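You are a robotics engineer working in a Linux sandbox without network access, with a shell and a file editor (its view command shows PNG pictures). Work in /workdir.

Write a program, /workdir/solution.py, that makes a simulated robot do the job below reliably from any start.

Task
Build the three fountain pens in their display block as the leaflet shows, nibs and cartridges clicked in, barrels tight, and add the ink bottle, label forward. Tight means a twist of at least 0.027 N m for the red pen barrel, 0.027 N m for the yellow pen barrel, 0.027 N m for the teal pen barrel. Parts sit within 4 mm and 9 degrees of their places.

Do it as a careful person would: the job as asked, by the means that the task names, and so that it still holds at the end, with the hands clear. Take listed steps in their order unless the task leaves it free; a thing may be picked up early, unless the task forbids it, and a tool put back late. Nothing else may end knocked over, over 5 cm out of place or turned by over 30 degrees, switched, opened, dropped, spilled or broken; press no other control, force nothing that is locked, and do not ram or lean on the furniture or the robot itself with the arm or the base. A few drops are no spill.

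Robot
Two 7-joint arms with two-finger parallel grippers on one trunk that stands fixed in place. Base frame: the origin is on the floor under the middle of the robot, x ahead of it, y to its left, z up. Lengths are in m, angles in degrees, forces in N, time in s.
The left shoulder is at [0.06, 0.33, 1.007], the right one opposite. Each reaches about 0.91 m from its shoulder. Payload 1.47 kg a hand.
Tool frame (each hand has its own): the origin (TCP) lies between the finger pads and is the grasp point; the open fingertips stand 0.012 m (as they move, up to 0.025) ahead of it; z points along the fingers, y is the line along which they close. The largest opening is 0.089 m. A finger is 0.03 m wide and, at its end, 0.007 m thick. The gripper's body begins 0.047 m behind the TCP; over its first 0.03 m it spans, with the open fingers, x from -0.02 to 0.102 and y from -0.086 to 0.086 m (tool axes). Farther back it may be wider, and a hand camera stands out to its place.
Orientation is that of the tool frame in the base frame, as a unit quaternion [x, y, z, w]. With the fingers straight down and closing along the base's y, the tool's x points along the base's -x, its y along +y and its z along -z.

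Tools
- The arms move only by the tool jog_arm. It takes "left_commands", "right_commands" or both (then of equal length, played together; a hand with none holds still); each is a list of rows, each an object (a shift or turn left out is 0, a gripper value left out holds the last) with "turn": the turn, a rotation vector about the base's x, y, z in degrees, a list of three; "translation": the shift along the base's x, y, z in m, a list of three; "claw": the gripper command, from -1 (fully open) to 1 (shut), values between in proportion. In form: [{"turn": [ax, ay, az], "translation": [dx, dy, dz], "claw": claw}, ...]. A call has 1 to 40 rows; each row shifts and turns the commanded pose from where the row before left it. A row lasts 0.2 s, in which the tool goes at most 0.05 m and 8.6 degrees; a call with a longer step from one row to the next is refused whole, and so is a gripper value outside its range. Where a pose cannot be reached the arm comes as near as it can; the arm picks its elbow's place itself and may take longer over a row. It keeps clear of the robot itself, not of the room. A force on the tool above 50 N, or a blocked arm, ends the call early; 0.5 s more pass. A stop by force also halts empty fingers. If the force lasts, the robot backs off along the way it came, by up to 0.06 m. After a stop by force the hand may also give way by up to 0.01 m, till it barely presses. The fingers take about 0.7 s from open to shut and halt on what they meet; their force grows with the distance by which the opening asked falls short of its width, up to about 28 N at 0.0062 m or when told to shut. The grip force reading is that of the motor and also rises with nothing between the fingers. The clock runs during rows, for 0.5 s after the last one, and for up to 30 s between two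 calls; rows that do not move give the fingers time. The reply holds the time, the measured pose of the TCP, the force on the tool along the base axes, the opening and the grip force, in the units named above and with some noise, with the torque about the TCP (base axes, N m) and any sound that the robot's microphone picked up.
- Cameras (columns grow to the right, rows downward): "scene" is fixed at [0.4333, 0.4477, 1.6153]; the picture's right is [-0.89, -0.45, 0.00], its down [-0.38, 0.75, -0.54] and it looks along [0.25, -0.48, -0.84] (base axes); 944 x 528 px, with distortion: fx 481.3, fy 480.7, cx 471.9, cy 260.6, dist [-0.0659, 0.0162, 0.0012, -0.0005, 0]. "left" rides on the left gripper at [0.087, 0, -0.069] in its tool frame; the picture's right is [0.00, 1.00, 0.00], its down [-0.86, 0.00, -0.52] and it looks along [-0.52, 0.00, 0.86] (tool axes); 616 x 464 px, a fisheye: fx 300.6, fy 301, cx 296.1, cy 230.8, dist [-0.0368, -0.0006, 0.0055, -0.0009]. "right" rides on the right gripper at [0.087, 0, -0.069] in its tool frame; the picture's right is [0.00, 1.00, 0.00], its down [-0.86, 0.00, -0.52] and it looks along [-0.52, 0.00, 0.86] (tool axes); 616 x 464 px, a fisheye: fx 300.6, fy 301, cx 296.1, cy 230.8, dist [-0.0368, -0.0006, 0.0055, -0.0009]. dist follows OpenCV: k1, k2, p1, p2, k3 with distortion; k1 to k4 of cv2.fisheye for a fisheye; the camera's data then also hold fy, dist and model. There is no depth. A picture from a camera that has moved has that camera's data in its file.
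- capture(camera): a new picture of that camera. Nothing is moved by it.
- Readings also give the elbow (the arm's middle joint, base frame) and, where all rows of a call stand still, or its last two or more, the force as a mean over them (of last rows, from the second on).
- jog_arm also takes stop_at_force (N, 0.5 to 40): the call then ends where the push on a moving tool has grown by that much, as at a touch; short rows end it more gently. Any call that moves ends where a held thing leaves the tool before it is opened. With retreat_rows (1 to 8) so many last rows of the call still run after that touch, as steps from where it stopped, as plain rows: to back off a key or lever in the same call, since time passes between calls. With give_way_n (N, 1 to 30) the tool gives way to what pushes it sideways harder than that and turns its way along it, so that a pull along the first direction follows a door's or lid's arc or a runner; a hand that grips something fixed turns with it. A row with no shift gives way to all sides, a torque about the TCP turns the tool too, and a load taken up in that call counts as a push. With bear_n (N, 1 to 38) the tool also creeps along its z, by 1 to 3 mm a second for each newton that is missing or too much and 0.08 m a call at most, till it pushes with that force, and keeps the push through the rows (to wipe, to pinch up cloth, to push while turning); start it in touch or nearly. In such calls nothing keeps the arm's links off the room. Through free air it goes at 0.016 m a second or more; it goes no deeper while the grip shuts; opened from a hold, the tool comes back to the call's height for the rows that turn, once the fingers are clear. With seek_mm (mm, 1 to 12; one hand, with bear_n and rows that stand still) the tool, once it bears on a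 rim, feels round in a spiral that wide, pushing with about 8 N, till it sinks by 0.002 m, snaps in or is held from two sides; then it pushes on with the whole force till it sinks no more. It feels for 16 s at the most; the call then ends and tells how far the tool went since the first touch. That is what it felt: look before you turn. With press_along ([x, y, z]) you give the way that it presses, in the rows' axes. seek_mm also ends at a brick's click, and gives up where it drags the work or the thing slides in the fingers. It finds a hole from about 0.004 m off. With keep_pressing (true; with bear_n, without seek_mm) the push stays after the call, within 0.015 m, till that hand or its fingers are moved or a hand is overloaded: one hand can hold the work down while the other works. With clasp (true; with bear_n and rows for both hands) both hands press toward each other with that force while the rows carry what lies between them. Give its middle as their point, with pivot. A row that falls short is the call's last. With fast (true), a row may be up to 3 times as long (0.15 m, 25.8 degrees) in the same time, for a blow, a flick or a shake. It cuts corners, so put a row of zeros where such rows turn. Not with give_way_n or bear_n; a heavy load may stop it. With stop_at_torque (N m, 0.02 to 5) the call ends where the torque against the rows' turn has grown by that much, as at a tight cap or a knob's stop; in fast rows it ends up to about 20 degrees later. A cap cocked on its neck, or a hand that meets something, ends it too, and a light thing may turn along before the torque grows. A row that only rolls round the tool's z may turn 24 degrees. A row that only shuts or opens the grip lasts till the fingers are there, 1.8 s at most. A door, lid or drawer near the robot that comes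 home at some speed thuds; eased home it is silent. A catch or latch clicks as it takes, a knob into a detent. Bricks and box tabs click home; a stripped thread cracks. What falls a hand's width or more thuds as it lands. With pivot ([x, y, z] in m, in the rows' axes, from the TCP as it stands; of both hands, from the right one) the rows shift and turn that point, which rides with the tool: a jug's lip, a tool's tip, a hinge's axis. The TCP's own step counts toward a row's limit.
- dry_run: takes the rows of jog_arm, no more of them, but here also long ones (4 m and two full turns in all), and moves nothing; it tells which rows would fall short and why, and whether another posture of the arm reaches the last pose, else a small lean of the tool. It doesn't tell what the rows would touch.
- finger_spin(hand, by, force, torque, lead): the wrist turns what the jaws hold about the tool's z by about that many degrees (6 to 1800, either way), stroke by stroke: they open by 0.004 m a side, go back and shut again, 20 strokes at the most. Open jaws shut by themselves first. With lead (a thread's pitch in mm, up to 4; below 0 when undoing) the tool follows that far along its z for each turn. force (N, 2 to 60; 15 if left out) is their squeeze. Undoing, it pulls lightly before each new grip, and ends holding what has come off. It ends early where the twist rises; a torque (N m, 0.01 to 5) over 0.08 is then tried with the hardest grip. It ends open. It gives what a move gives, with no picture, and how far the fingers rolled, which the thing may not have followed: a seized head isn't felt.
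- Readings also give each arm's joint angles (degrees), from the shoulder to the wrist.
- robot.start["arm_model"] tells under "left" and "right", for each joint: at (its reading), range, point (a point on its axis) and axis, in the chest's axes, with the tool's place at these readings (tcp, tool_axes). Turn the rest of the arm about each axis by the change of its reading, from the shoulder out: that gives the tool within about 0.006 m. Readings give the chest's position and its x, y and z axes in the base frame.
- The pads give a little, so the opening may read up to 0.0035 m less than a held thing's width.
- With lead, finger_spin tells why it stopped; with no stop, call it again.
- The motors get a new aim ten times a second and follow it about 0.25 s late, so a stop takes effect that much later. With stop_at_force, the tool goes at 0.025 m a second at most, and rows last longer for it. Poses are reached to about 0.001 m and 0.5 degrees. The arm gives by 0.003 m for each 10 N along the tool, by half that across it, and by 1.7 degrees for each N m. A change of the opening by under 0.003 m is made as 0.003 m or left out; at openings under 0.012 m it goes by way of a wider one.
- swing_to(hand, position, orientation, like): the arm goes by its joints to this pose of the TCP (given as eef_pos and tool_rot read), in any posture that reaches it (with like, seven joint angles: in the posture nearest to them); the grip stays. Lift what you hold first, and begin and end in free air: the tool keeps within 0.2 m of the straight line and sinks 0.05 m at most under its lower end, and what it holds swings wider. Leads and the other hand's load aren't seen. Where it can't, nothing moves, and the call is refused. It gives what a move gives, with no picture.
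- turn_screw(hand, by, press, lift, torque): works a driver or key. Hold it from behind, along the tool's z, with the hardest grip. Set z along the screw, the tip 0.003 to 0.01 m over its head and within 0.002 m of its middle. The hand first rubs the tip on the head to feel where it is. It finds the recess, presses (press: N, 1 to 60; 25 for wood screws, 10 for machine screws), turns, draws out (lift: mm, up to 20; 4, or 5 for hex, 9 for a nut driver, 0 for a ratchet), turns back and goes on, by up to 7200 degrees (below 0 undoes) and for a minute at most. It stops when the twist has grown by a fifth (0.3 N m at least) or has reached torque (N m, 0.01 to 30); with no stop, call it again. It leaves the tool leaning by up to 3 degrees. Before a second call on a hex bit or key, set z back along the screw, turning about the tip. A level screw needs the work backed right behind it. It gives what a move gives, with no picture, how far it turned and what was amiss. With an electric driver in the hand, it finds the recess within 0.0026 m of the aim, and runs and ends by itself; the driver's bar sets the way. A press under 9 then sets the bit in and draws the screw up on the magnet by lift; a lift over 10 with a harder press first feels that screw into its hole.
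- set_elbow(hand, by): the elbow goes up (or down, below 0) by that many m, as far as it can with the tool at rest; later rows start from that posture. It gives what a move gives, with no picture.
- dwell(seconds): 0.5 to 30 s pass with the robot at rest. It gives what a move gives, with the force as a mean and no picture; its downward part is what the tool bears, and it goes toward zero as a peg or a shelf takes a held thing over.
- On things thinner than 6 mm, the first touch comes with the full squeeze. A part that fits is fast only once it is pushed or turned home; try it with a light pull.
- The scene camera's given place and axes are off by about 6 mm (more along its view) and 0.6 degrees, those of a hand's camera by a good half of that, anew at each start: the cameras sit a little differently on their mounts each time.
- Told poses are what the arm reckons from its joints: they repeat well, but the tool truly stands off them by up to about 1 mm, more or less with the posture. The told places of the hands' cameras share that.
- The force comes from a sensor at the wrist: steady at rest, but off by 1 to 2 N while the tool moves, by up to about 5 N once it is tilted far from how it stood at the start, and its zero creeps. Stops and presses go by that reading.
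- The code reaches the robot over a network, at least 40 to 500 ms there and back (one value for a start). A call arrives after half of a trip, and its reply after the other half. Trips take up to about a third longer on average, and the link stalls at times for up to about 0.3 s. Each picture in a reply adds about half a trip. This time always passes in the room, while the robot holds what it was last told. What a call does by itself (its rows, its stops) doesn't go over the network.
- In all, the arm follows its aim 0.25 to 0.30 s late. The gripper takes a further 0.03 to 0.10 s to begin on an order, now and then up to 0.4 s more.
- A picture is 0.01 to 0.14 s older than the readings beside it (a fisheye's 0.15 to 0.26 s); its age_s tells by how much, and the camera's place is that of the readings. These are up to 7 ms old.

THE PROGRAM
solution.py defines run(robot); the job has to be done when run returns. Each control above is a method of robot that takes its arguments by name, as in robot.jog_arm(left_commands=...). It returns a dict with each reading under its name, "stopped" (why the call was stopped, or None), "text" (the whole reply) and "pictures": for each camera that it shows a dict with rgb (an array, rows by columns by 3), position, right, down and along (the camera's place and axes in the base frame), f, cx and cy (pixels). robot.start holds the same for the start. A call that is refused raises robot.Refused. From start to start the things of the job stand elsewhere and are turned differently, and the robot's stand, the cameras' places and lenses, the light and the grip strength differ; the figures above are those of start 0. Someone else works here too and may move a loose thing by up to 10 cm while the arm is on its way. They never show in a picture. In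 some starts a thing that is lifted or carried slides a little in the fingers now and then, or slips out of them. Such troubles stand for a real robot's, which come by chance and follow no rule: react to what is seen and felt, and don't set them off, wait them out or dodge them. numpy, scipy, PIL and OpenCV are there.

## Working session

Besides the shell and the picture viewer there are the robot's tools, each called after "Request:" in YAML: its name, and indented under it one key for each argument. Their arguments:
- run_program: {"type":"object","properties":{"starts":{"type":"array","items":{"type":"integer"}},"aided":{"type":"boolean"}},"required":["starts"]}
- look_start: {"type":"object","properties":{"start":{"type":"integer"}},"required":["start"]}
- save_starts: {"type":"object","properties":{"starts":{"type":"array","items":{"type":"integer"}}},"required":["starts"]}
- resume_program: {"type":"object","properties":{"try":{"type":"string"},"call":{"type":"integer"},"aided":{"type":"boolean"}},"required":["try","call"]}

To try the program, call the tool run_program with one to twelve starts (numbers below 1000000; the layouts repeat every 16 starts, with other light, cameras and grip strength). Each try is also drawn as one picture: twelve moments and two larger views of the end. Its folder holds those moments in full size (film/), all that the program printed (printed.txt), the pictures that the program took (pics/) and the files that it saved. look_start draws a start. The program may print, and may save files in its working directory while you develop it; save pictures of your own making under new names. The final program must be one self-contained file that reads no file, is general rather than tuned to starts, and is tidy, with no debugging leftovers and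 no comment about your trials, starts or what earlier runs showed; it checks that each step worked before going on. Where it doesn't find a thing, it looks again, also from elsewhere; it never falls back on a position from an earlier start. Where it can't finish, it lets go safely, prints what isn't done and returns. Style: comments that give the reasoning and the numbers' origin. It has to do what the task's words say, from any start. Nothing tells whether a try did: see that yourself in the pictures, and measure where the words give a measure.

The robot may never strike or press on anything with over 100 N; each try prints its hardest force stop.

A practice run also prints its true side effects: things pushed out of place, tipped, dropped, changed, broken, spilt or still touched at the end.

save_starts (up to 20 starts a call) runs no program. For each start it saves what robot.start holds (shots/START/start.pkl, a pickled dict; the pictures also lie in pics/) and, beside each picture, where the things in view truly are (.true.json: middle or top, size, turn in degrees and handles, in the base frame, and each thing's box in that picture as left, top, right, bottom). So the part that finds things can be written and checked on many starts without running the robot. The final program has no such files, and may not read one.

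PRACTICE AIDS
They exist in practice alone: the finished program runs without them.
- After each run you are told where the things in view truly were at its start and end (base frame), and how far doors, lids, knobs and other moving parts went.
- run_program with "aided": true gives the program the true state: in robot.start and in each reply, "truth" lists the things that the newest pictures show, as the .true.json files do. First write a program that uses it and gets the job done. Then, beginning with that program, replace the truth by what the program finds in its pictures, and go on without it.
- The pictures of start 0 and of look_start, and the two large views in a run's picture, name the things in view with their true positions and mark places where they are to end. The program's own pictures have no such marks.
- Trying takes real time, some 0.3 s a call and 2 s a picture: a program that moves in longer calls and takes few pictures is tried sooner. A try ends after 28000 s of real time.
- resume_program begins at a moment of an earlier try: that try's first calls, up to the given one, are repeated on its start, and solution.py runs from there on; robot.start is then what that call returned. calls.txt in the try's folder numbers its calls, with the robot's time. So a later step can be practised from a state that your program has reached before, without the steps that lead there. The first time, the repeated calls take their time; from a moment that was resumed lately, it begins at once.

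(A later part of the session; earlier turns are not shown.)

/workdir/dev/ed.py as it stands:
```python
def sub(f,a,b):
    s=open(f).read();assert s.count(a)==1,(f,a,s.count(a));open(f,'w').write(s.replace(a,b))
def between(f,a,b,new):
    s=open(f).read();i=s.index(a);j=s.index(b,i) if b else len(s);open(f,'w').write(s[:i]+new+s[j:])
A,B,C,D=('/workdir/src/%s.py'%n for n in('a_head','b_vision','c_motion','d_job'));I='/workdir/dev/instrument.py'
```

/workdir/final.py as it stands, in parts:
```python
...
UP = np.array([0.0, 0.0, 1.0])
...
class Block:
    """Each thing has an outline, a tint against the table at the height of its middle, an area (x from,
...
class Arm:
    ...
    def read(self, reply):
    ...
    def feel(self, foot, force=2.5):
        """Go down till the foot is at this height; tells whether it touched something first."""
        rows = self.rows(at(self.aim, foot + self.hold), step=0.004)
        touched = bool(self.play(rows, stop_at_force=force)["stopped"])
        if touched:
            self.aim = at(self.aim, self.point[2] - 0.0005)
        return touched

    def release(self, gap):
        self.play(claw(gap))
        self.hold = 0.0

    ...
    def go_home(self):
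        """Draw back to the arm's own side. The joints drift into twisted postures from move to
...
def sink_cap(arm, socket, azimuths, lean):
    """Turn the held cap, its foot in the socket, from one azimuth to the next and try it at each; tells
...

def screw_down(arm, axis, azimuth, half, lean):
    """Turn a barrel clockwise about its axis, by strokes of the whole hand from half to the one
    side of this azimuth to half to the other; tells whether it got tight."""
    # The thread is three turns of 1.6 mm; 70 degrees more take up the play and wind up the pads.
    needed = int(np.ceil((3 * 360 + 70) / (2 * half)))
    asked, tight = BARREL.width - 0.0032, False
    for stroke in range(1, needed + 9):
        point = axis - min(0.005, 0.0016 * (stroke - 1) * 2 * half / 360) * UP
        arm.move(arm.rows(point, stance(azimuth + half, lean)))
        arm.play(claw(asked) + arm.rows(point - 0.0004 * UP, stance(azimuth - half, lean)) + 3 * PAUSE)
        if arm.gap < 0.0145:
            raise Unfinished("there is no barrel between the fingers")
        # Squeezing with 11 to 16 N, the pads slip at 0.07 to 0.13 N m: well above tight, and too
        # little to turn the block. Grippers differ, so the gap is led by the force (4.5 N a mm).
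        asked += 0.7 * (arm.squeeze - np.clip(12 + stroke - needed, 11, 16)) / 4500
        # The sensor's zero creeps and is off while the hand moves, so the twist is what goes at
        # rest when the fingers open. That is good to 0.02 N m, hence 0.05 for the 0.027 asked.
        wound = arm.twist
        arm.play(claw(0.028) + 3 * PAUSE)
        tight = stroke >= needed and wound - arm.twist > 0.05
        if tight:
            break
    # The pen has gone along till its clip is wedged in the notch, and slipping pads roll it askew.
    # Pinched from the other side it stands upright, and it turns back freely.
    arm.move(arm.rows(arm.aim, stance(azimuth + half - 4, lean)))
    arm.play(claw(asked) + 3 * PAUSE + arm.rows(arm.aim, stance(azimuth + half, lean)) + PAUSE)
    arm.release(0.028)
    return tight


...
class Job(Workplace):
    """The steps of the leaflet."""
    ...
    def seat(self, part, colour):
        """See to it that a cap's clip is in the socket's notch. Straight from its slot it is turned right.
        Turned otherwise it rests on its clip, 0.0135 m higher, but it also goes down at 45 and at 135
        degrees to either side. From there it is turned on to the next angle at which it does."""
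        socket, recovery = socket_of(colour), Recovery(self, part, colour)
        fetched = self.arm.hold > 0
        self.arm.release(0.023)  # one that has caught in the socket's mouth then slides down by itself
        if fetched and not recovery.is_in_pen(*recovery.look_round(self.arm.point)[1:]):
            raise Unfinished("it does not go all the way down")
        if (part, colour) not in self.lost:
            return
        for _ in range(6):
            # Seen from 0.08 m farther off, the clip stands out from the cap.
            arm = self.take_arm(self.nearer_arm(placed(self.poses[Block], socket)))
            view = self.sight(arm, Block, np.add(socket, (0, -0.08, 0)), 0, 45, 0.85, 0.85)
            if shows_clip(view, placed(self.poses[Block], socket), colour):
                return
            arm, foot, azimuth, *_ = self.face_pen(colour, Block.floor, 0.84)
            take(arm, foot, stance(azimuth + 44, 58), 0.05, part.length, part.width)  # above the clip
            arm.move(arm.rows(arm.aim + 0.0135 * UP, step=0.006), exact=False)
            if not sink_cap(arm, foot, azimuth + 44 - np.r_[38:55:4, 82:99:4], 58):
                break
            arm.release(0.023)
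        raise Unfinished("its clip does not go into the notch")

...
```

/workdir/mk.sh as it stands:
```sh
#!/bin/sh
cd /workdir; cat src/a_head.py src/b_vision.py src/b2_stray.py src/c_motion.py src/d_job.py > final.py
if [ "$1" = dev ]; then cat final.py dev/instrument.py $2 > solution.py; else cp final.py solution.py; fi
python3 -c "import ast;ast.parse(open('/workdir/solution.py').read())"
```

```bash
cd /workdir && sed -n 270,365p src/d_job.py; cat dev/instrument.py; cat dev/x15.py; ls runs | tail -5
```

```text
        relief.add(placed(block, (Block.pocket, 0, Block.floor)), 0.022, hole=True)
        for (other, colour), slot in work.slots.items():  # each pen's parts come in their order
            stands = placed(work.poses[other.rack], slot)
            if (other, colour) in work.added:
                relief.add(at(placed(block, socket_of(colour)), other.built), 0.01)
            elif (other, colour) == (part, self.colour) or other is CAP:
                relief.add(at(placed(block, socket_of(colour)), other.built - other.length), 0.006, hole=True)
            if (other, colour) in work.added or (other, colour) in work.lost:
                relief.add(at(stands, other.foot), 0.006, hole=True)
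            else:
                relief.add(at(stands, other.foot + other.length), 0.01)
        return relief

    def look_round(self, target):
        """The likeness, the middle and the axis of what is most like the part in four views of a spot."""
        work, part = self.work, self.part
        arm, views = work.nearer_arm(target), []
        spot = np.clip(at(target, 0.76), (0.58, -0.42, 0), (0.88, 0.42, 1))  # for the arm's sake
        for aside, lean in ((-45, 45), (0, 45), (45, 45), (0, 20)):
            work.take_arm(arm)  # straight from one view to the next the wrist would turn over
            arm.stand_off(spot, arm.bearing(spot) + aside, lean, part.clear + 0.01, 0)
            views.append(arm.look())
        for thing in (Block, SteppedRack if arm is work.left else FlatRack):
            work.locate(views[1], thing)
        homes = [at(placed(work.poses[thing], hole), top - part.length / 2) for thing, hole, top in (
            (Block, self.socket, part.built + 0.003), (part.rack, self.slot, part.foot + part.length))]
        return find_stray(views, self.relief(), part, self.colour, homes)

    def find(self):
        """The part's middle and axis. It is looked for where it was lost, then over the rest of the table.
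        In plain view it has a likeness of 0.65 or more. Dark holes have up to 0.6, other things 0.4."""
        key, sightings = (self.part, self.colour), []
        for target in [self.work.lost[key], *product((0.62, 0.8), (0, 0.3, -0.3))]:
            score, middle, axis = self.look_round(target)
            sightings.append((score, middle, axis))
            if score > 0.35 and np.linalg.norm(middle[:2] - target[:2]) > 0.05:
                sightings.append(self.look_round(middle))  # it mostly shows best in the views' middle
            score, middle, axis = max(sightings, key=lambda sighting: sighting[0])
            if score > (0.55 if self.is_in_pen(middle, axis) or self.is_in_slot(middle, axis) else 0.65):
                break
        if score < 0.4:
            raise Unfinished("it is not to be seen")
        self.work.lost[key] = middle
        return middle, axis

    def choose_grip(self, foot, axis):
        """The best arm and grip: one that stands the part up, else one that can lay it down elsewhere.
        Costs from 1000 on rank the kinds of grip; within a kind, square and easy ones come first."""
        part, relief, ways = self.part, self.relief(), []
        for arm, aside, lean in product(self.work.owners.values(), range(-120, 121, 5), range(-25, 61, 5)):
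            pose = part, foot, axis, arm.bearing(foot) + aside, lean
            # Leaning back, the hand takes the part near its top, to leave its foot free.
            grips = [(0, Grip(*pose, part.end if lean < 0 else part.pinch))]
            if grips[0][1].skew < 0.6:
                grips += [(1100, Grip(*pose, place)) for place in (0.008, part.length - 0.008)]
            elif lean > 0:
                grips = [(1150, EndToEnd(*pose, wall_behind)) for wall_behind in (True, False)]
            for cost, grip in grips:
                grip.stands_up &= arm is self.owner and not cost
                if grip.skew < 0.6 and (grip.lies or lean >= 30):
                    if not grip.stands_up:
                        cost = max(cost, 1000) + 10 * max(0, abs(grip.level - 15) - 45)
                    cost += 400 * sum(map(grip.is_like, self.work.failed_grips))
                    cost += 60 * (arm is not self.owner)
                    ways.append((cost + 250 * grip.skew + abs(aside) / 2 + abs(lean - 35), arm, grip))
        for narrower, (_, arm, grip) in product((0, 0.005), sorted(ways, key=lambda way: way[0])):
            if arm.fits(relief, grip.point, grip.azimuth, grip.lean, grip.gap - narrower, grip.width):
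                grip.gap -= narrower
                return arm, grip
        raise Unfinished("there is no room for the fingers where it lies")

    def stand_up(self, arm, grip):
        work, relief = self.work, self.relief()
        thing, hole = (Block, self.socket) if self.part is CAP else (self.part.rack, self.slot)
        point = placed(work.poses[thing], hole) + (grip.hold - 0.012) * UP

        def is_free(azimuth):
            return arm.fits(relief, point - grip.ahead * heading(azimuth), azimuth, grip.upright, arm.gap)

        azimuths = arm.bearing(point) + np.array(sorted(range(-60, 61, 15), key=abs))
        azimuth = next(filter(is_free, azimuths), azimuths[0])
        # Let go on its clip, a cap tips. So it is turned till it goes down, be it at a wrong angle.
        turns = [turned for way in (-1, 1) if self.part is CAP
                 for turned in takewhile(is_free, azimuth + way * np.arange(4, 53, 4))]
        angle = azimuth - work.poses[thing][2]
        inside = work.stand_in(arm, self.part, thing, hole, angle, grip.upright, grip.ahead)
        if inside and turns and arm.foot > Block.floor + 0.008:
            sink_cap(arm, placed(work.poses[Block], hole), turns, grip.upright)
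        arm.release(arm.gap + 0.006)

    def lay_down(self, arm, grip):
        """Lay the held part on a free spot, if may be turned so that it can be stood up from there."""
        part, owner, relief = self.part, self.owner, self.relief()
        lean = np.clip(grip.level, -30, 60)  # a part that is not level then topples
        spots = sorted(product(np.arange(0.57, 0.7, 0.02), np.arange(-0.5, 0.51, 0.025)),
                       key=lambda spot: np.hypot(spot[0] - 0.59, spot[1] - 0.3 * owner.side))


# ================= development logging only
import pickle, sys, traceback
np.set_printoptions(precision=4,suppress=True,linewidth=200)
SHOW=14;LOG=[];TR={};NOTES=[];STEP=['']
def note(*a): s=' '.join(map(str,a));NOTES.append(s);print('NOTE',s)
def _learn(r):
    for x in r.get('truth',[]):
        n=x['name'] if x['name']!='pen parts rack' else 'rackL' if x['size'][2]>0.04 else 'rackR'
        TR[n]=x
class Spy:
    def __init__(s,rb): s.rb=rb;s.start=rb.start;s.Refused=rb.Refused;_learn(rb.start)
    def __getattr__(s,n):
        def f(**k):
            try: r=getattr(s.rb,n)(**k)
            except s.rb.Refused as e: note('REFUSED',n,e);raise
            _learn(r);s.last=r
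            return r
        return f
def _caller():
    return '/'.join(f.name for f in traceback.extract_stack()[:-2] if f.name not in('run','_run','_run_code','_run_module_as_main','_attempt','over','move','attempt','<module>','w','play','_play','<dictcomp>'))[-40:]
_p=Arm.play
def _play(s,rows,**k):
    r=_p(s,rows,**k);h=s.hand
    extra=[l[:200] for l in r['text'].split('\n') if not l.startswith(('left_','right_','clock','chest','left joints','right joints','stops so far')) and 'changed by as much' not in l]
    print(_caller(),h[0],r['clock'],'p',s.point,'foot %.4f'%s.foot,'e',((s.point-s.aim)*1000).round(1),'F',r[h+'_contact_force'],'M',r[h+'_ft_torque'],'g',s.gap,r[h+'_grasp_force'],'q',s.joints.round().astype(int),'STOP' if r['stopped'] else '',extra or '')
    return r
Arm.play=_play
_l=Arm.look
def _look(s):
    v=_l(s);LOG.append(dict(label=_caller(),step=STEP[0],hand=s.hand,p=s.point,R=s.rotation.as_quat(),gap=s.gap,hold=s.hold,mount=s.mount.copy(),truth=dict(TR)));return v
Arm.look=_look
_loc=Workplace.locate
NAMES={Block:'pen display block',SteppedRack:'rackL',FlatRack:'rackR',Bottle:'square ink bottle'}
def _locate(s,view,thing):
    ok=_loc(s,view,thing);t=TR.get(NAMES[thing]);p=s.poses.get(thing)
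    LOG[-1].update(thing=thing.__name__,pose=None if p is None else p.copy(),ok=ok)
    print('  LOC',len(LOG)-1,thing.__name__,ok,p,'err',((p-[*t['centre'][:2],t['yaw']+90])*[1000,1000,1]).round(1) if t and p is not None else '')
    return ok
Workplace.locate=_locate
def _wrap(name,show):
    f=globals()[name]
    def w(*a,**k):
        r=f(*a,**k);show(a,k,r);return r
    globals()[name]=w
_wrap('fit',lambda a,k,r:print('  FIT',getattr(a[1],'__name__','arc'),r[0],round(r[1],2),a[0][0].mount*1000) if k or isinstance(a[1],Arc) else None)
_wrap('search',lambda a,k,r:print('  SEARCH',a[1].__name__,[(p,round(s,2)) for p,s in r]))
_wrap('name_colours',lambda a,k,r:print('  COL',r))
_wrap('shows_label',lambda a,k,r:print('  LABEL',r))
TN={'cap':'pen cap','nib':'nib unit','cartridge':'ink cartridge','barrel':'pen barrel'}
FINDS=[];REC=[None]
_rr=Recovery.run;_lr=Recovery.look_round
def _lround(s,t): REC[0]=s;return _lr(s,t)
Recovery.look_round=_lround
def _rrun(s):
    r=_rr(s);note('RECOVERED',s.colour,s.part.name,'in pen' if r else 'in slot');return r
Recovery.run=_rrun
def _shown(a,k,r):
    s=REC[0];sc,m,ax=r;t=TR.get(s.colour+' '+TN[s.part.name]);r=(m-ax*s.part.length/2,ax,sc)
    LOG[-1]['stray']=dict(part=s.part.name,colour=s.colour,poses={k.__name__:v.copy() for k,v in s.work.poses.items()},added=[(p.name,c) for p,c in s.work.added],slots={(p.name,c):v for (p,c),v in s.work.slots.items()},result=r)
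    note('  saw',s.colour[0],s.part.name,'%.2f'%sc,m.round(3),'az %d tilt %d'%(np.degrees(np.arctan2(ax[1],ax[0])),np.degrees(np.arccos(ax[2]))),*(('err',((m-t['centre'])*1000).round(),'T',t['yaw'],t['tilt']) if t else ()))
_wrap('find_stray',_shown)
_wrap('shows_clip',lambda a,k,r:note('  clip',a[2],r,*(('T',round((TR[a[2]+' pen cap']['yaw']-TR['pen display block']['yaw']+180)%360-180),TR[a[2]+' pen cap']['centre'][2]) if TR else ())))
_wrap('sink_cap',lambda a,k,r:note('  sink',r,len(a[2]),'at',round(np.degrees(np.arctan2(*a[0].aim_rotation.apply([0,1,0])[1::-1]))-90-a[2][0])))
_cg=Recovery.choose_grip
def _choose(s,f,ax):
    arm,g=_cg(s,f,ax);note('  '+type(g).__name__,arm.hand[0],'aside %d lean %d skew %.2f'%(g.azimuth-arm.bearing(f),g.lean,g.skew),'up %d'%g.upright if g.stands_up else 'lev %d'%g.level);return arm,g
Recovery.choose_grip=_choose
_at=Job.attempt
def _attempt(s,what,step,*a):
    STEP[0]=what+' '+step.__name__;print('=====',STEP[0]);ok=_at(s,what,step,*a)
    if not ok: note('FAILED',what)
    return ok
Job.attempt=_attempt
_ui=Unfinished.__init__
def _u(s,*a): note('UNFINISHED',STEP[0],*a);Exception.__init__(s,*a)
Unfinished.__init__=_u
_run=run
def run(robot):
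    out=sys.stdout;sys.stdout=open('log.txt','w')
    try: _run(Spy(robot))
    except Exception: note('EXC',traceback.format_exc())
    sys.stdout.close();sys.stdout=out
    pickle.dump(LOG,open('log.pkl','wb'))
    print('\n'.join(n[:300] for n in NOTES[:SHOW]),open('log.txt').read().split('\n')[-2][:100])

# ---- stop after the caps
_at2=Job.attempt
def _attempt2(s,what,step,*a):
    if what=='teal nib': s.arm.go_home();raise SystemError
    return _at2(s,what,step,*a)
Job.attempt=_attempt2
SHOW=40
055_start99
056_start99
057_start99
058_start105
058_start107
```

```bash
cd /workdir && for d in runs/058_start105 runs/058_start107; do ls $d | head; f=$(find $d -name log.txt); grep -E "peck/feel|=====|NOTE" $f | cut -c1-150; done
```

```text
calls.txt
film
film.png
log.pkl
log.txt
pics
printed.txt
solution.py
===== rack of caps and nibs survey
===== rack of barrels and cartridges survey
===== teal cap add_part
attempt2/add_part/fetch/insert/peck/feel l 84.4 p [ 0.7286 -0.0255  0.8038] foot 0.7581 e [ 0.6 -0.1  6.1] F [-0.1, 0.0, 0.3] M [0.03, 0.0, 0.02] g 0.
NOTE   saw t cap 0.72 [ 0.729 -0.027  0.78 ] az 164 tilt 1 err [ 1. -0. -1.] T -77.0 0
===== yellow cap add_part
attempt2/add_part/fetch/insert/peck/feel l 150.1 p [0.7155 0.0329 0.7979] foot 0.7515 e [-0.4 -0.1 -0.5] F [-0.1, 0.1, 0.3] M [-0.01, -0.01, 0.02] g 0
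NOTE   saw y cap 0.70 [0.716 0.033 0.78 ] az 108 tilt 0 err [ 2.  1. -1.] T -76.0 0
===== red cap add_part
attempt2/add_part/fetch/insert/peck/feel l 219.5 p [0.7026 0.0914 0.8035] foot 0.7576 e [-0.   0.   5.6] F [-0.7, 0.2, 0.6] M [0.0, -0.04, 0.02] g 0.0
NOTE   saw r cap 0.72 [0.704 0.091 0.781] az 137 tilt 3 err [ 2. -0.  0.] T -76.0 0
NOTE EXC Traceback (most recent call last):
calls.txt
film
film.png
log.pkl
log.txt
pics
printed.txt
solution.py
===== rack of caps and nibs survey
===== rack of barrels and cartridges survey
===== teal cap add_part
attempt2/add_part/fetch/insert/peck/feel l 101.3 p [ 0.7456 -0.0464  0.7979] foot 0.7520 e [-0.  0. -0.] F [-0.4, 0.1, 0.0] M [0.0, -0.05, 0.03] g 0.0
NOTE   saw t cap 0.70 [ 0.748 -0.046  0.78 ] az -175 tilt 1 err [ 2.  1. -1.] T -94.0 0
===== yellow cap add_part
attempt2/add_part/fetch/insert/peck/feel l 175.0 p [0.7495 0.0128 0.804 ] foot 0.7577 e [ 0.6 -0.5  5.7] F [-0.4, 0.0, 0.5] M [0.0, -0.06, 0.03] g 0.0
NOTE   saw y cap 0.60 [0.751 0.012 0.78 ] az 131 tilt 3 err [ 2. -1. -1.] T -94.0 0
===== red cap add_part
attempt2/add_part/fetch/insert/peck/feel l 249.4 p [0.7514 0.0731 0.8122] foot 0.7663 e [-0.3  0.1 14.3] F [-0.9, 0.2, -0.3] M [-0.01, -0.07, 0.02] g 
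NOTE   saw r cap 0.69 [0.753 0.073 0.781] az 165 tilt 4 err [ 2. -0.  0.] T -95.0 0
NOTE EXC Traceback (most recent call last):
```

```bash
cd /workdir && cat > dev/x16.py <<'EOF'

# ---- stop after the caps; keep hold of the cap till its clip is in the notch
_seat=Job.seat
def _seat2(s,part,colour):
    arm=s.arm
    if arm.hold:
        f=[arm.foot]
        if arm.foot>0.761:
            arm.feel(0.755,6);f.append(arm.foot);F=arm.force
        if arm.foot>0.761:
            arm.feel(0.755,6);f.append(arm.foot)
        note(colour,np.round(f,4),arm.force)
    return _seat(s,part,colour)
Job.seat=_seat2
_at2=Job.attempt
def _attempt2(s,what,step,*a):
    if what=='teal nib': s.arm.go_home();raise SystemExit
    if what.startswith('rack of barrels'): return True
    return _at2(s,what,step,*a)
Job.attempt=_attempt2
_note=note
def note(*a):
    if str(a[0]).startswith(('  saw','EXC')): print('NOTE',*a)
    else: _note(*a)
SystemExit=SystemError
SHOW=12
EOF
./mk.sh dev dev/x16.py; grep -n "class Block" -A22 src/b_vision.py | head -50
```

```text
72:class Block:
73-    """Each thing has an outline, a tint against the table at the height of its middle, an area (x from,
74-    to, y from, to) in which to look for it, and how much of its tint and its outline must show."""
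75-    name, size, middle, tint = "display block", (0.25, 0.08), 0.756, REDDER / 0.2
76-    area, least_tint, least_support = (0.5, 0.96, -0.3, 0.3), 0.2, 0.35
77-    sockets = {"red": -0.09, "yellow": -0.03, "teal": 0.03}
78-    pocket, top, floor = 0.085, 0.772, 0.750
79-    tops = [(0.04, top)]  # how far back it is how high
80-
81-    @classmethod
82-    def outline(cls, eye):
83-        samples = rectangle(-0.125, 0.125, -0.04, 0.04, silhouette(eye, *cls.size, cls.top), cls.tint)
84-        hole = -LIGHTER / 0.7
85-        return samples + rectangle(cls.pocket - 0.0185, cls.pocket + 0.0185, -0.0185, 0.0185, cls.top, hole)
86-
87-
88-class FlatRack:
89-    name, size, middle, tint = "rack of barrels and cartridges", (0.18, 0.11), 0.76, YELLOWER / 0.12
90-    area, least_tint, least_support = (0.48, 0.92, -0.55, 0.0), 0.1, 0.35
91-    slots, tops = (-0.06, 0.0, 0.06), [(0.055, 0.76)]
92-    rim = (LIGHTER + 2 * YELLOWER + REDDER) / 0.5
93-
94-    @classmethod
```

Request:
run_program:
  starts: [105,107,97,98,100,102,103,104]
  aided: true

```text
start 105: the program ran to its end; ended at 254 s after 126 calls; force stops 0; side effects: none; picture: runs/059_start105/film.png
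truly, at the start (base frame, m): pen display block middle [0.723, 0.003, 0.756], turned -78.0 degrees; red pen cap middle [0.71, 0.291, 0.775], turned -104.0 degrees; yellow pen cap middle [0.695, 0.233, 0.775], turned -104.0 degrees; teal pen cap middle [0.724, 0.35, 0.775], turned -104.0 degrees; square ink bottle middle [0.562, -0.156, 0.77], turned -38.0 degrees; red nib unit middle [0.636, 0.248, 0.785], turned -104.0 degrees; red ink cartridge middle [0.675, -0.321, 0.769], turned -88.0 degrees; red pen barrel middle [0.733, -0.259, 0.785], turned -88.0 degrees; yellow nib unit middle [0.664, 0.364, 0.785], turned -104.0 degrees; yellow ink cartridge middle [0.673, -0.261, 0.769], turned -88.0 degrees; yellow pen barrel middle [0.735, -0.319, 0.785], turned -88.0 degrees; teal nib unit middle [0.65, 0.306, 0.785], turned -104.0 degrees; teal ink cartridge middle [0.671, -0.201, 0.769], turned -88.0 degrees; teal pen barrel middle [0.731, -0.199, 0.785], turned -88.0 degrees; pack of birthday cards middle [0.566, -0.87, 0.95], turned -90.0 degrees; pack of birthday cards middle [0.7, -0.737, 0.95], turned 180.0 degrees
truly, at the end (base frame, m): pen display block middle [0.723, 0.003, 0.756], turned -78.0 degrees; red pen cap middle [0.702, 0.091, 0.781], turned -78.0 degrees; yellow pen cap middle [0.715, 0.032, 0.781], turned -76.0 degrees; teal pen cap middle [0.728, -0.027, 0.781], turned -77.0 degrees; square ink bottle middle [0.562, -0.156, 0.77], turned -38.0 degrees; red nib unit middle [0.636, 0.248, 0.785], turned -104.0 degrees; red ink cartridge middle [0.675, -0.321, 0.769], turned -88.0 degrees; red pen barrel middle [0.733, -0.259, 0.785], turned -88.0 degrees; yellow nib unit middle [0.664, 0.364, 0.785], turned -104.0 degrees; yellow ink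 cartridge middle [0.673, -0.261, 0.769], turned -88.0 degrees; yellow pen barrel middle [0.735, -0.319, 0.785], turned -88.0 degrees; teal nib unit middle [0.65, 0.306, 0.785], turned -104.0 degrees; teal ink cartridge middle [0.671, -0.201, 0.769], turned -88.0 degrees; teal pen barrel middle [0.731, -0.199, 0.785], turned -88.0 degrees; pen parts rack middle [0.682, 0.298, 0.765], turned -104.0 degrees; pen parts rack middle [0.703, -0.26, 0.75], turned -88.0 degrees
teal [0.7581] [ 0.2 -0.1  0.6]
yellow [0.7521] [-0.2  0.   0.5]
red [0.758] [-0.6  0.1  0.3]

start 107: the program ran to its end; ended at 277 s after 122 calls; force stops 0; side effects: none; picture: runs/059_start107/film.png
truly, at the start (base frame, m): pen display block middle [0.749, -0.017, 0.756], turned -93.0 degrees; red pen cap middle [0.742, 0.247, 0.775], turned -74.0 degrees; yellow pen cap middle [0.759, 0.189, 0.775], turned -74.0 degrees; teal pen cap middle [0.725, 0.304, 0.775], turned -74.0 degrees; square ink bottle middle [0.572, -0.232, 0.77], turned -86.0 degrees; red nib unit middle [0.7, 0.172, 0.785], turned -74.0 degrees; red ink cartridge middle [0.675, -0.335, 0.769], turned -96.0 degrees; red pen barrel middle [0.741, -0.282, 0.785], turned -96.0 degrees; yellow nib unit middle [0.666, 0.287, 0.785], turned -74.0 degrees; yellow ink cartridge middle [0.681, -0.275, 0.769], turned -96.0 degrees; yellow pen barrel middle [0.734, -0.342, 0.785], turned -96.0 degrees; teal nib unit middle [0.683, 0.229, 0.785], turned -74.0 degrees; teal ink cartridge middle [0.688, -0.216, 0.769], turned -96.0 degrees; teal pen barrel middle [0.747, -0.222, 0.785], turned -96.0 degrees; pen parts rack middle [0.711, -0.279, 0.75], turned -96.0 degrees
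truly, at the end (base frame, m): pen display block middle [0.749, -0.017, 0.756], turned -93.0 degrees; red pen cap middle [0.752, 0.073, 0.781], turned -94.0 degrees; yellow pen cap middle [0.749, 0.013, 0.781], turned -93.0 degrees; teal pen cap middle [0.746, -0.047, 0.781], turned -93.0 degrees; square ink bottle middle [0.572, -0.232, 0.77], turned -86.0 degrees; red nib unit middle [0.7, 0.172, 0.785], turned -74.0 degrees; red ink cartridge middle [0.675, -0.335, 0.769], turned -96.0 degrees; red pen barrel middle [0.741, -0.282, 0.785], turned -96.0 degrees; yellow nib unit middle [0.666, 0.287, 0.785], turned -74.0 degrees; yellow ink cartridge middle [0.681, -0.275, 0.769], turned -96.0 degrees; yellow pen barrel middle [0.734, -0.342, 0.785], turned -96.0 degrees; teal nib unit middle [0.683, 0.229, 0.785], turned -74.0 degrees; teal ink cartridge middle [0.688, -0.216, 0.769], turned -96.0 degrees; teal pen barrel middle [0.747, -0.222, 0.785], turned -96.0 degrees; pen parts rack middle [0.714, 0.238, 0.765], turned -74.0 degrees; pen parts rack middle [0.711, -0.279, 0.75], turned -96.0 degrees
teal [0.7579] [-0.2  0.   0.4]
yellow [0.7671 0.7583] [-1.   0.2  2.6]
red [0.7582] [-0.3 -0.5  0.2]

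start 97: the program ran to its end; ended at 265 s after 121 calls; force stops 0; side effects: none; picture: runs/059_start97/film.png
truly, at the start (base frame, m): pen display block middle [0.791, -0.009, 0.756], turned -78.0 degrees; red pen cap middle [0.643, 0.234, 0.775], turned -103.0 degrees; yellow pen cap middle [0.63, 0.176, 0.775], turned -103.0 degrees; teal pen cap middle [0.657, 0.292, 0.775], turned -103.0 degrees; square ink bottle middle [0.607, -0.105, 0.77], turned -72.0 degrees; red nib unit middle [0.57, 0.19, 0.785], turned -103.0 degrees; red ink cartridge middle [0.671, -0.316, 0.769], turned -85.0 degrees; red pen barrel middle [0.725, -0.251, 0.785], turned -85.0 degrees; yellow nib unit middle [0.597, 0.306, 0.785], turned -103.0 degrees; yellow ink cartridge middle [0.666, -0.256, 0.769], turned -85.0 degrees; yellow pen barrel middle [0.731, -0.311, 0.785], turned -85.0 degrees; teal nib unit middle [0.583, 0.248, 0.785], turned -103.0 degrees; teal ink cartridge middle [0.661, -0.196, 0.769], turned -85.0 degrees; teal pen barrel middle [0.72, -0.191, 0.785], turned -85.0 degrees; pen parts rack middle [0.696, -0.254, 0.75], turned -85.0 degrees
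truly, at the end (base frame, m): pen display block middle [0.791, -0.009, 0.756], turned -78.0 degrees; red pen cap middle [0.772, 0.079, 0.781], turned -79.0 degrees; yellow pen cap middle [0.784, 0.02, 0.781], turned -78.0 degrees; teal pen cap middle [0.796, -0.038, 0.781], turned -76.0 degrees; square ink bottle middle [0.607, -0.105, 0.77], turned -72.0 degrees; red nib unit middle [0.57, 0.19, 0.785], turned -103.0 degrees; red ink cartridge middle [0.671, -0.316, 0.769], turned -85.0 degrees; red pen barrel middle [0.725, -0.251, 0.785], turned -85.0 degrees; yellow nib unit middle [0.597, 0.306, 0.785], turned -103.0 degrees; yellow ink cartridge middle [0.666, -0.256, 0.769], turned -85.0 degrees; yellow pen barrel middle [0.731, -0.311, 0.785], turned -85.0 degrees; teal nib unit middle [0.583, 0.248, 0.785], turned -103.0 degrees; teal ink cartridge middle [0.661, -0.196, 0.769], turned -85.0 degrees; teal pen barrel middle [0.72, -0.191, 0.785], turned -85.0 degrees; pen parts rack middle [0.615, 0.241, 0.765], turned -103.0 degrees; pen parts rack middle [0.696, -0.254, 0.75], turned -85.0 degrees
teal [0.7516] [ 0.5 -0.5 -0.8]
yellow [0.7581] [ 0.1 -0.5  0.3]
red [0.7523] [-0.2 -0.7 -0.5]

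start 98: the program ran to its end; ended at 249 s after 122 calls; force stops 0; side effects: none; picture: runs/059_start98/film.png
truly, at the start (base frame, m): pen display block middle [0.689, -0.001, 0.756], turned -69.0 degrees; red pen cap middle [0.737, 0.28, 0.775], turned -98.0 degrees; yellow pen cap middle [0.729, 0.22, 0.775], turned -98.0 degrees; teal pen cap middle [0.745, 0.339, 0.775], turned -98.0 degrees; square ink bottle middle [0.581, -0.23, 0.77], turned -47.0 degrees; red nib unit middle [0.668, 0.229, 0.785], turned -98.0 degrees; red ink cartridge middle [0.704, -0.331, 0.769], turned -114.0 degrees; red pen barrel middle [0.784, -0.301, 0.785], turned -114.0 degrees; yellow nib unit middle [0.684, 0.348, 0.785], turned -98.0 degrees; yellow ink cartridge middle [0.729, -0.276, 0.769], turned -114.0 degrees; yellow pen barrel middle [0.759, -0.356, 0.785], turned -114.0 degrees; teal nib unit middle [0.676, 0.288, 0.785], turned -98.0 degrees; teal ink cartridge middle [0.753, -0.222, 0.769], turned -114.0 degrees; teal pen barrel middle [0.808, -0.246, 0.785], turned -114.0 degrees; pack of birthday cards middle [0.566, -0.87, 0.95], turned -90.0 degrees; pack of birthday cards middle [0.7, -0.737, 0.95], turned 180.0 degrees
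truly, at the end (base frame, m): pen display block middle [0.689, -0.001, 0.756], turned -69.0 degrees; red pen cap middle [0.655, 0.082, 0.781], turned -69.0 degrees; yellow pen cap middle [0.677, 0.026, 0.781], turned -70.0 degrees; teal pen cap middle [0.699, -0.03, 0.781], turned -69.0 degrees; square ink bottle middle [0.581, -0.23, 0.77], turned -47.0 degrees; red nib unit middle [0.668, 0.229, 0.785], turned -98.0 degrees; red ink cartridge middle [0.704, -0.331, 0.769], turned -114.0 degrees; red pen barrel middle [0.784, -0.301, 0.785], turned -114.0 degrees; yellow nib unit middle [0.684, 0.348, 0.785], turned -98.0 degrees; yellow ink cartridge middle [0.729, -0.276, 0.769], turned -114.0 degrees; yellow pen barrel middle [0.759, -0.356, 0.785], turned -114.0 degrees; teal nib unit middle [0.676, 0.288, 0.785], turned -98.0 degrees; teal ink cartridge middle [0.753, -0.222, 0.769], turned -114.0 degrees; teal pen barrel middle [0.808, -0.246, 0.785], turned -114.0 degrees; pen parts rack middle [0.709, 0.284, 0.765], turned -98.0 degrees; pen parts rack middle [0.756, -0.289, 0.75], turned -114.0 degrees
teal [0.7582] [0.7 0.2 0. ]
yellow [0.7583] [ 0.5 -0.1  0. ]
red [0.7517] [ 0.5 -0.2 -0.4]

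start 100: the program ran to its end; ended at 237 s after 124 calls; force stops 0; side effects: none; picture: runs/059_start100/film.png
truly, at the start (base frame, m): pen display block middle [0.696, 0.024, 0.756], turned -96.0 degrees; red pen cap middle [0.705, 0.262, 0.775], turned -93.0 degrees; yellow pen cap middle [0.702, 0.202, 0.775], turned -93.0 degrees; teal pen cap middle [0.707, 0.322, 0.775], turned -93.0 degrees; square ink bottle middle [0.574, -0.187, 0.77], turned -55.0 degrees; red nib unit middle [0.64, 0.205, 0.785], turned -93.0 degrees; red ink cartridge middle [0.729, -0.305, 0.769], turned -99.0 degrees; red pen barrel middle [0.798, -0.255, 0.785], turned -99.0 degrees; yellow nib unit middle [0.646, 0.325, 0.785], turned -93.0 degrees; yellow ink cartridge middle [0.739, -0.245, 0.769], turned -99.0 degrees; yellow pen barrel middle [0.788, -0.314, 0.785], turned -99.0 degrees; teal nib unit middle [0.643, 0.265, 0.785], turned -93.0 degrees; teal ink cartridge middle [0.748, -0.186, 0.769], turned -99.0 degrees; teal pen barrel middle [0.807, -0.196, 0.785], turned -99.0 degrees
truly, at the end (base frame, m): pen display block middle [0.696, 0.024, 0.756], turned -96.0 degrees; red pen cap middle [0.704, 0.114, 0.781], turned -96.0 degrees; yellow pen cap middle [0.698, 0.054, 0.781], turned -97.0 degrees; teal pen cap middle [0.691, -0.005, 0.781], turned -98.0 degrees; square ink bottle middle [0.574, -0.187, 0.77], turned -55.0 degrees; red nib unit middle [0.64, 0.205, 0.785], turned -93.0 degrees; red ink cartridge middle [0.729, -0.305, 0.769], turned -99.0 degrees; red pen barrel middle [0.798, -0.255, 0.785], turned -99.0 degrees; yellow nib unit middle [0.646, 0.325, 0.785], turned -93.0 degrees; yellow ink cartridge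 middle [0.739, -0.245, 0.769], turned -99.0 degrees; yellow pen barrel middle [0.788, -0.314, 0.785], turned -99.0 degrees; teal nib unit middle [0.643, 0.265, 0.785], turned -93.0 degrees; teal ink cartridge middle [0.748, -0.186, 0.769], turned -99.0 degrees; teal pen barrel middle [0.807, -0.196, 0.785], turned -99.0 degrees; pen parts rack middle [0.676, 0.263, 0.765], turned -93.0 degrees; pen parts rack middle [0.768, -0.25, 0.75], turned -99.0 degrees
teal [0.752] [-0.1 -0.1  0.1]
yellow [0.7515] [-0.1  0.3  0.2]
red [0.7669 0.7578] [-1.4  1.   3.2]

start 102: the program ran to its end; ended at 289 s after 125 calls; force stops 0; side effects: none; picture: runs/059_start102/film.png
truly, at the start (base frame, m): pen display block middle [0.767, -0.022, 0.756], turned -113.0 degrees; red pen cap middle [0.685, 0.245, 0.775], turned -91.0 degrees; yellow pen cap middle [0.684, 0.185, 0.775], turned -91.0 degrees; teal pen cap middle [0.686, 0.305, 0.775], turned -91.0 degrees; square ink bottle middle [0.57, -0.24, 0.77], turned -80.0 degrees; red nib unit middle [0.622, 0.186, 0.785], turned -91.0 degrees; red ink cartridge middle [0.735, -0.347, 0.769], turned -68.0 degrees; red pen barrel middle [0.768, -0.268, 0.785], turned -68.0 degrees; yellow nib unit middle [0.624, 0.306, 0.785], turned -91.0 degrees; yellow ink cartridge middle [0.712, -0.291, 0.769], turned -68.0 degrees; yellow pen barrel middle [0.79, -0.324, 0.785], turned -68.0 degrees; teal nib unit middle [0.623, 0.246, 0.785], turned -91.0 degrees; teal ink cartridge middle [0.69, -0.235, 0.769], turned -68.0 degrees; teal pen barrel middle [0.745, -0.213, 0.785], turned -68.0 degrees
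truly, at the end (base frame, m): pen display block middle [0.767, -0.022, 0.756], turned -113.0 degrees; red pen cap middle [0.801, 0.062, 0.781], turned -113.0 degrees; yellow pen cap middle [0.778, 0.007, 0.781], turned -112.0 degrees; teal pen cap middle [0.754, -0.049, 0.781], turned -112.0 degrees; square ink bottle middle [0.57, -0.24, 0.77], turned -80.0 degrees; red nib unit middle [0.622, 0.186, 0.785], turned -91.0 degrees; red ink cartridge middle [0.735, -0.347, 0.769], turned -68.0 degrees; red pen barrel middle [0.768, -0.268, 0.785], turned -68.0 degrees; yellow nib unit middle [0.624, 0.306, 0.785], turned -91.0 degrees; yellow ink cartridge middle [0.712, -0.291, 0.769], turned -68.0 degrees; yellow pen barrel middle [0.79, -0.324, 0.785], turned -68.0 degrees; teal nib unit middle [0.623, 0.246, 0.785], turned -91.0 degrees; teal ink cartridge middle [0.69, -0.235, 0.769], turned -68.0 degrees; teal pen barrel middle [0.745, -0.213, 0.785], turned -68.0 degrees; pen parts rack middle [0.656, 0.245, 0.765], turned -91.0 degrees; pen parts rack middle [0.74, -0.28, 0.75], turned -68.0 degrees
teal [0.7578] [ 0.1 -0.3  0.9]
yellow [0.7669 0.7581] [-0.3  0.6  2.2]
red [0.758] [ 0.8 -0.4  0.8]

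start 103: the program ran to its end; ended at 254 s after 125 calls; force stops 0; side effects: none; picture: runs/059_start103/film.png
truly, at the start (base frame, m): pen display block middle [0.777, -0.014, 0.756], turned -102.0 degrees; red pen cap middle [0.641, 0.163, 0.775], turned -90.0 degrees; yellow pen cap middle [0.641, 0.103, 0.775], turned -90.0 degrees; teal pen cap middle [0.641, 0.223, 0.775], turned -90.0 degrees; square ink bottle middle [0.6, -0.116, 0.77], turned -96.0 degrees; red nib unit middle [0.58, 0.103, 0.785], turned -90.0 degrees; red ink cartridge middle [0.716, -0.372, 0.769], turned -76.0 degrees; red pen barrel middle [0.76, -0.3, 0.785], turned -76.0 degrees; yellow nib unit middle [0.58, 0.223, 0.785], turned -90.0 degrees; yellow ink cartridge middle [0.702, -0.314, 0.769], turned -76.0 degrees; yellow pen barrel middle [0.775, -0.358, 0.785], turned -76.0 degrees; teal nib unit middle [0.58, 0.163, 0.785], turned -90.0 degrees; teal ink cartridge middle [0.687, -0.256, 0.769], turned -76.0 degrees; teal pen barrel middle [0.745, -0.241, 0.785], turned -76.0 degrees; pen parts rack middle [0.613, 0.163, 0.765], turned -90.0 degrees
truly, at the end (base frame, m): pen display block middle [0.777, -0.014, 0.756], turned -102.0 degrees; red pen cap middle [0.795, 0.074, 0.781], turned -100.0 degrees; yellow pen cap middle [0.782, 0.015, 0.781], turned -101.0 degrees; teal pen cap middle [0.769, -0.043, 0.781], turned -102.0 degrees; square ink bottle middle [0.6, -0.116, 0.77], turned -96.0 degrees; red nib unit middle [0.58, 0.103, 0.785], turned -90.0 degrees; red ink cartridge middle [0.716, -0.372, 0.769], turned -76.0 degrees; red pen barrel middle [0.76, -0.3, 0.785], turned -76.0 degrees; yellow nib unit middle [0.58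, 0.223, 0.785], turned -90.0 degrees; yellow ink cartridge middle [0.702, -0.314, 0.769], turned -76.0 degrees; yellow pen barrel middle [0.775, -0.358, 0.785], turned -76.0 degrees; teal nib unit middle [0.58, 0.163, 0.785], turned -90.0 degrees; teal ink cartridge middle [0.687, -0.256, 0.769], turned -76.0 degrees; teal pen barrel middle [0.745, -0.241, 0.785], turned -76.0 degrees; pen parts rack middle [0.613, 0.163, 0.765], turned -90.0 degrees; pen parts rack middle [0.731, -0.307, 0.75], turned -76.0 degrees
teal [0.7661 0.7558] [0.2 0.  0. ]
yellow [0.767  0.7581] [-0.4  0.3  2.5]
red [0.7521] [ 0.1 -0.1  0.1]

start 104: the program ran to its end; ended at 276 s after 126 calls; force stops 0; side effects: none; picture: runs/059_start104/film.png
truly, at the start (base frame, m): pen display block middle [0.696, -0.015, 0.756], turned -66.0 degrees; red pen cap middle [0.691, 0.27, 0.775], turned -63.0 degrees; yellow pen cap middle [0.718, 0.216, 0.775], turned -63.0 degrees; teal pen cap middle [0.664, 0.323, 0.775], turned -63.0 degrees; square ink bottle middle [0.56, -0.081, 0.77], turned -45.0 degrees; red nib unit middle [0.663, 0.188, 0.785], turned -63.0 degrees; red ink cartridge middle [0.701, -0.354, 0.769], turned -113.0 degrees; red pen barrel middle [0.78, -0.322, 0.785], turned -113.0 degrees; yellow nib unit middle [0.609, 0.295, 0.785], turned -63.0 degrees; yellow ink cartridge middle [0.724, -0.298, 0.769], turned -113.0 degrees; yellow pen barrel middle [0.756, -0.377, 0.785], turned -113.0 degrees; teal nib unit middle [0.636, 0.242, 0.785], turned -63.0 degrees; teal ink cartridge middle [0.748, -0.243, 0.769], turned -113.0 degrees; teal pen barrel middle [0.803, -0.267, 0.785], turned -113.0 degrees; pen parts rack middle [0.752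, -0.31, 0.75], turned -113.0 degrees
truly, at the end (base frame, m): pen display block middle [0.696, -0.015, 0.756], turned -66.0 degrees; red pen cap middle [0.657, 0.067, 0.781], turned -67.0 degrees; yellow pen cap middle [0.683, 0.012, 0.781], turned -68.0 degrees; teal pen cap middle [0.707, -0.043, 0.781], turned -65.0 degrees; square ink bottle middle [0.56, -0.081, 0.77], turned -45.0 degrees; red nib unit middle [0.663, 0.188, 0.785], turned -63.0 degrees; red ink cartridge middle [0.701, -0.354, 0.769], turned -113.0 degrees; red pen barrel middle [0.78, -0.322, 0.785], turned -113.0 degrees; yellow nib unit middle [0.609, 0.295, 0.785], turned -63.0 degrees; yellow ink cartridge middle [0.724, -0.298, 0.769], turned -113.0 degrees; yellow pen barrel middle [0.756, -0.377, 0.785], turned -113.0 degrees; teal nib unit middle [0.636, 0.242, 0.785], turned -63.0 degrees; teal ink cartridge middle [0.748, -0.243, 0.769], turned -113.0 degrees; teal pen barrel middle [0.803, -0.267, 0.785], turned -113.0 degrees; pen parts rack middle [0.665, 0.257, 0.765], turned -63.0 degrees; pen parts rack middle [0.752, -0.31, 0.75], turned -113.0 degrees
teal [0.7578] [ 0.4 -0.6  0.8]
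yellow [0.7523] [ 0.2 -0.3  0.7]
red [0.7516] [ 0.2 -0.2  0.7]
```

```bash
cd /workdir && python3 - <<'EOF'
exec(open('dev/ed.py').read())
sub(D,'''        fetched = self.arm.hold > 0
        self.arm.release(0.023)  # one that has caught in the socket's mouth then slides down by itself
''','''        fetched = self.arm.hold > 0
        if fetched:
            ease_cap_in(self.arm)
        self.arm.release(0.023)
''')
sub(C,'''def screw_down(''','''def ease_cap_in(arm):
    """Go on down with a cap that has brushed the socket's rim till its clip is 0.0025 m into the notch.
    Let go before that, it may turn as it falls and land on the clip."""
    caught = Block.floor + 0.011
    if arm.foot > caught and arm.feel(Block.floor + 0.005, force=6) and arm.foot > caught:
        x, y, z = arm.aim_rotation.apply(UP)
        azimuth, lean = np.degrees([np.arctan2(y, x), np.arccos(-z)])
        sink_cap(arm, arm.aim, azimuth + np.array([4, -4, 8, -8, 12, -12]), lean)


def screw_down(''')
EOF
cat > dev/x17.py <<'EOF'

# ---- stop after the caps; caps are brought in turned wrong by some degrees
ERR={'teal':6,'yellow':-7,'red':10}
_ins=Job.insert
def _ins2(s,arm,part,colour,angle,lean):
    return _ins(s,arm,part,colour,angle+ERR[colour],lean)
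Job.insert=_ins2
_e=ease_cap_in
def ease_cap_in(arm):
    f=arm.foot;_e(arm);note('ease',round(f,4),round(arm.foot,4),arm.force)
_at2=Job.attempt
def _attempt2(s,what,step,*a):
    if what=='teal nib': s.arm.go_home();raise SystemError
    if what.startswith('rack of barrels'): return True
    return _at2(s,what,step,*a)
Job.attempt=_attempt2
_note=note
def note(*a):
    if str(a[0]).startswith(('  saw','EXC')): print('NOTE',*a)
    else: _note(*a)
SHOW=14
EOF
./mk.sh dev dev/x17.py
```

```text
(no output)
```

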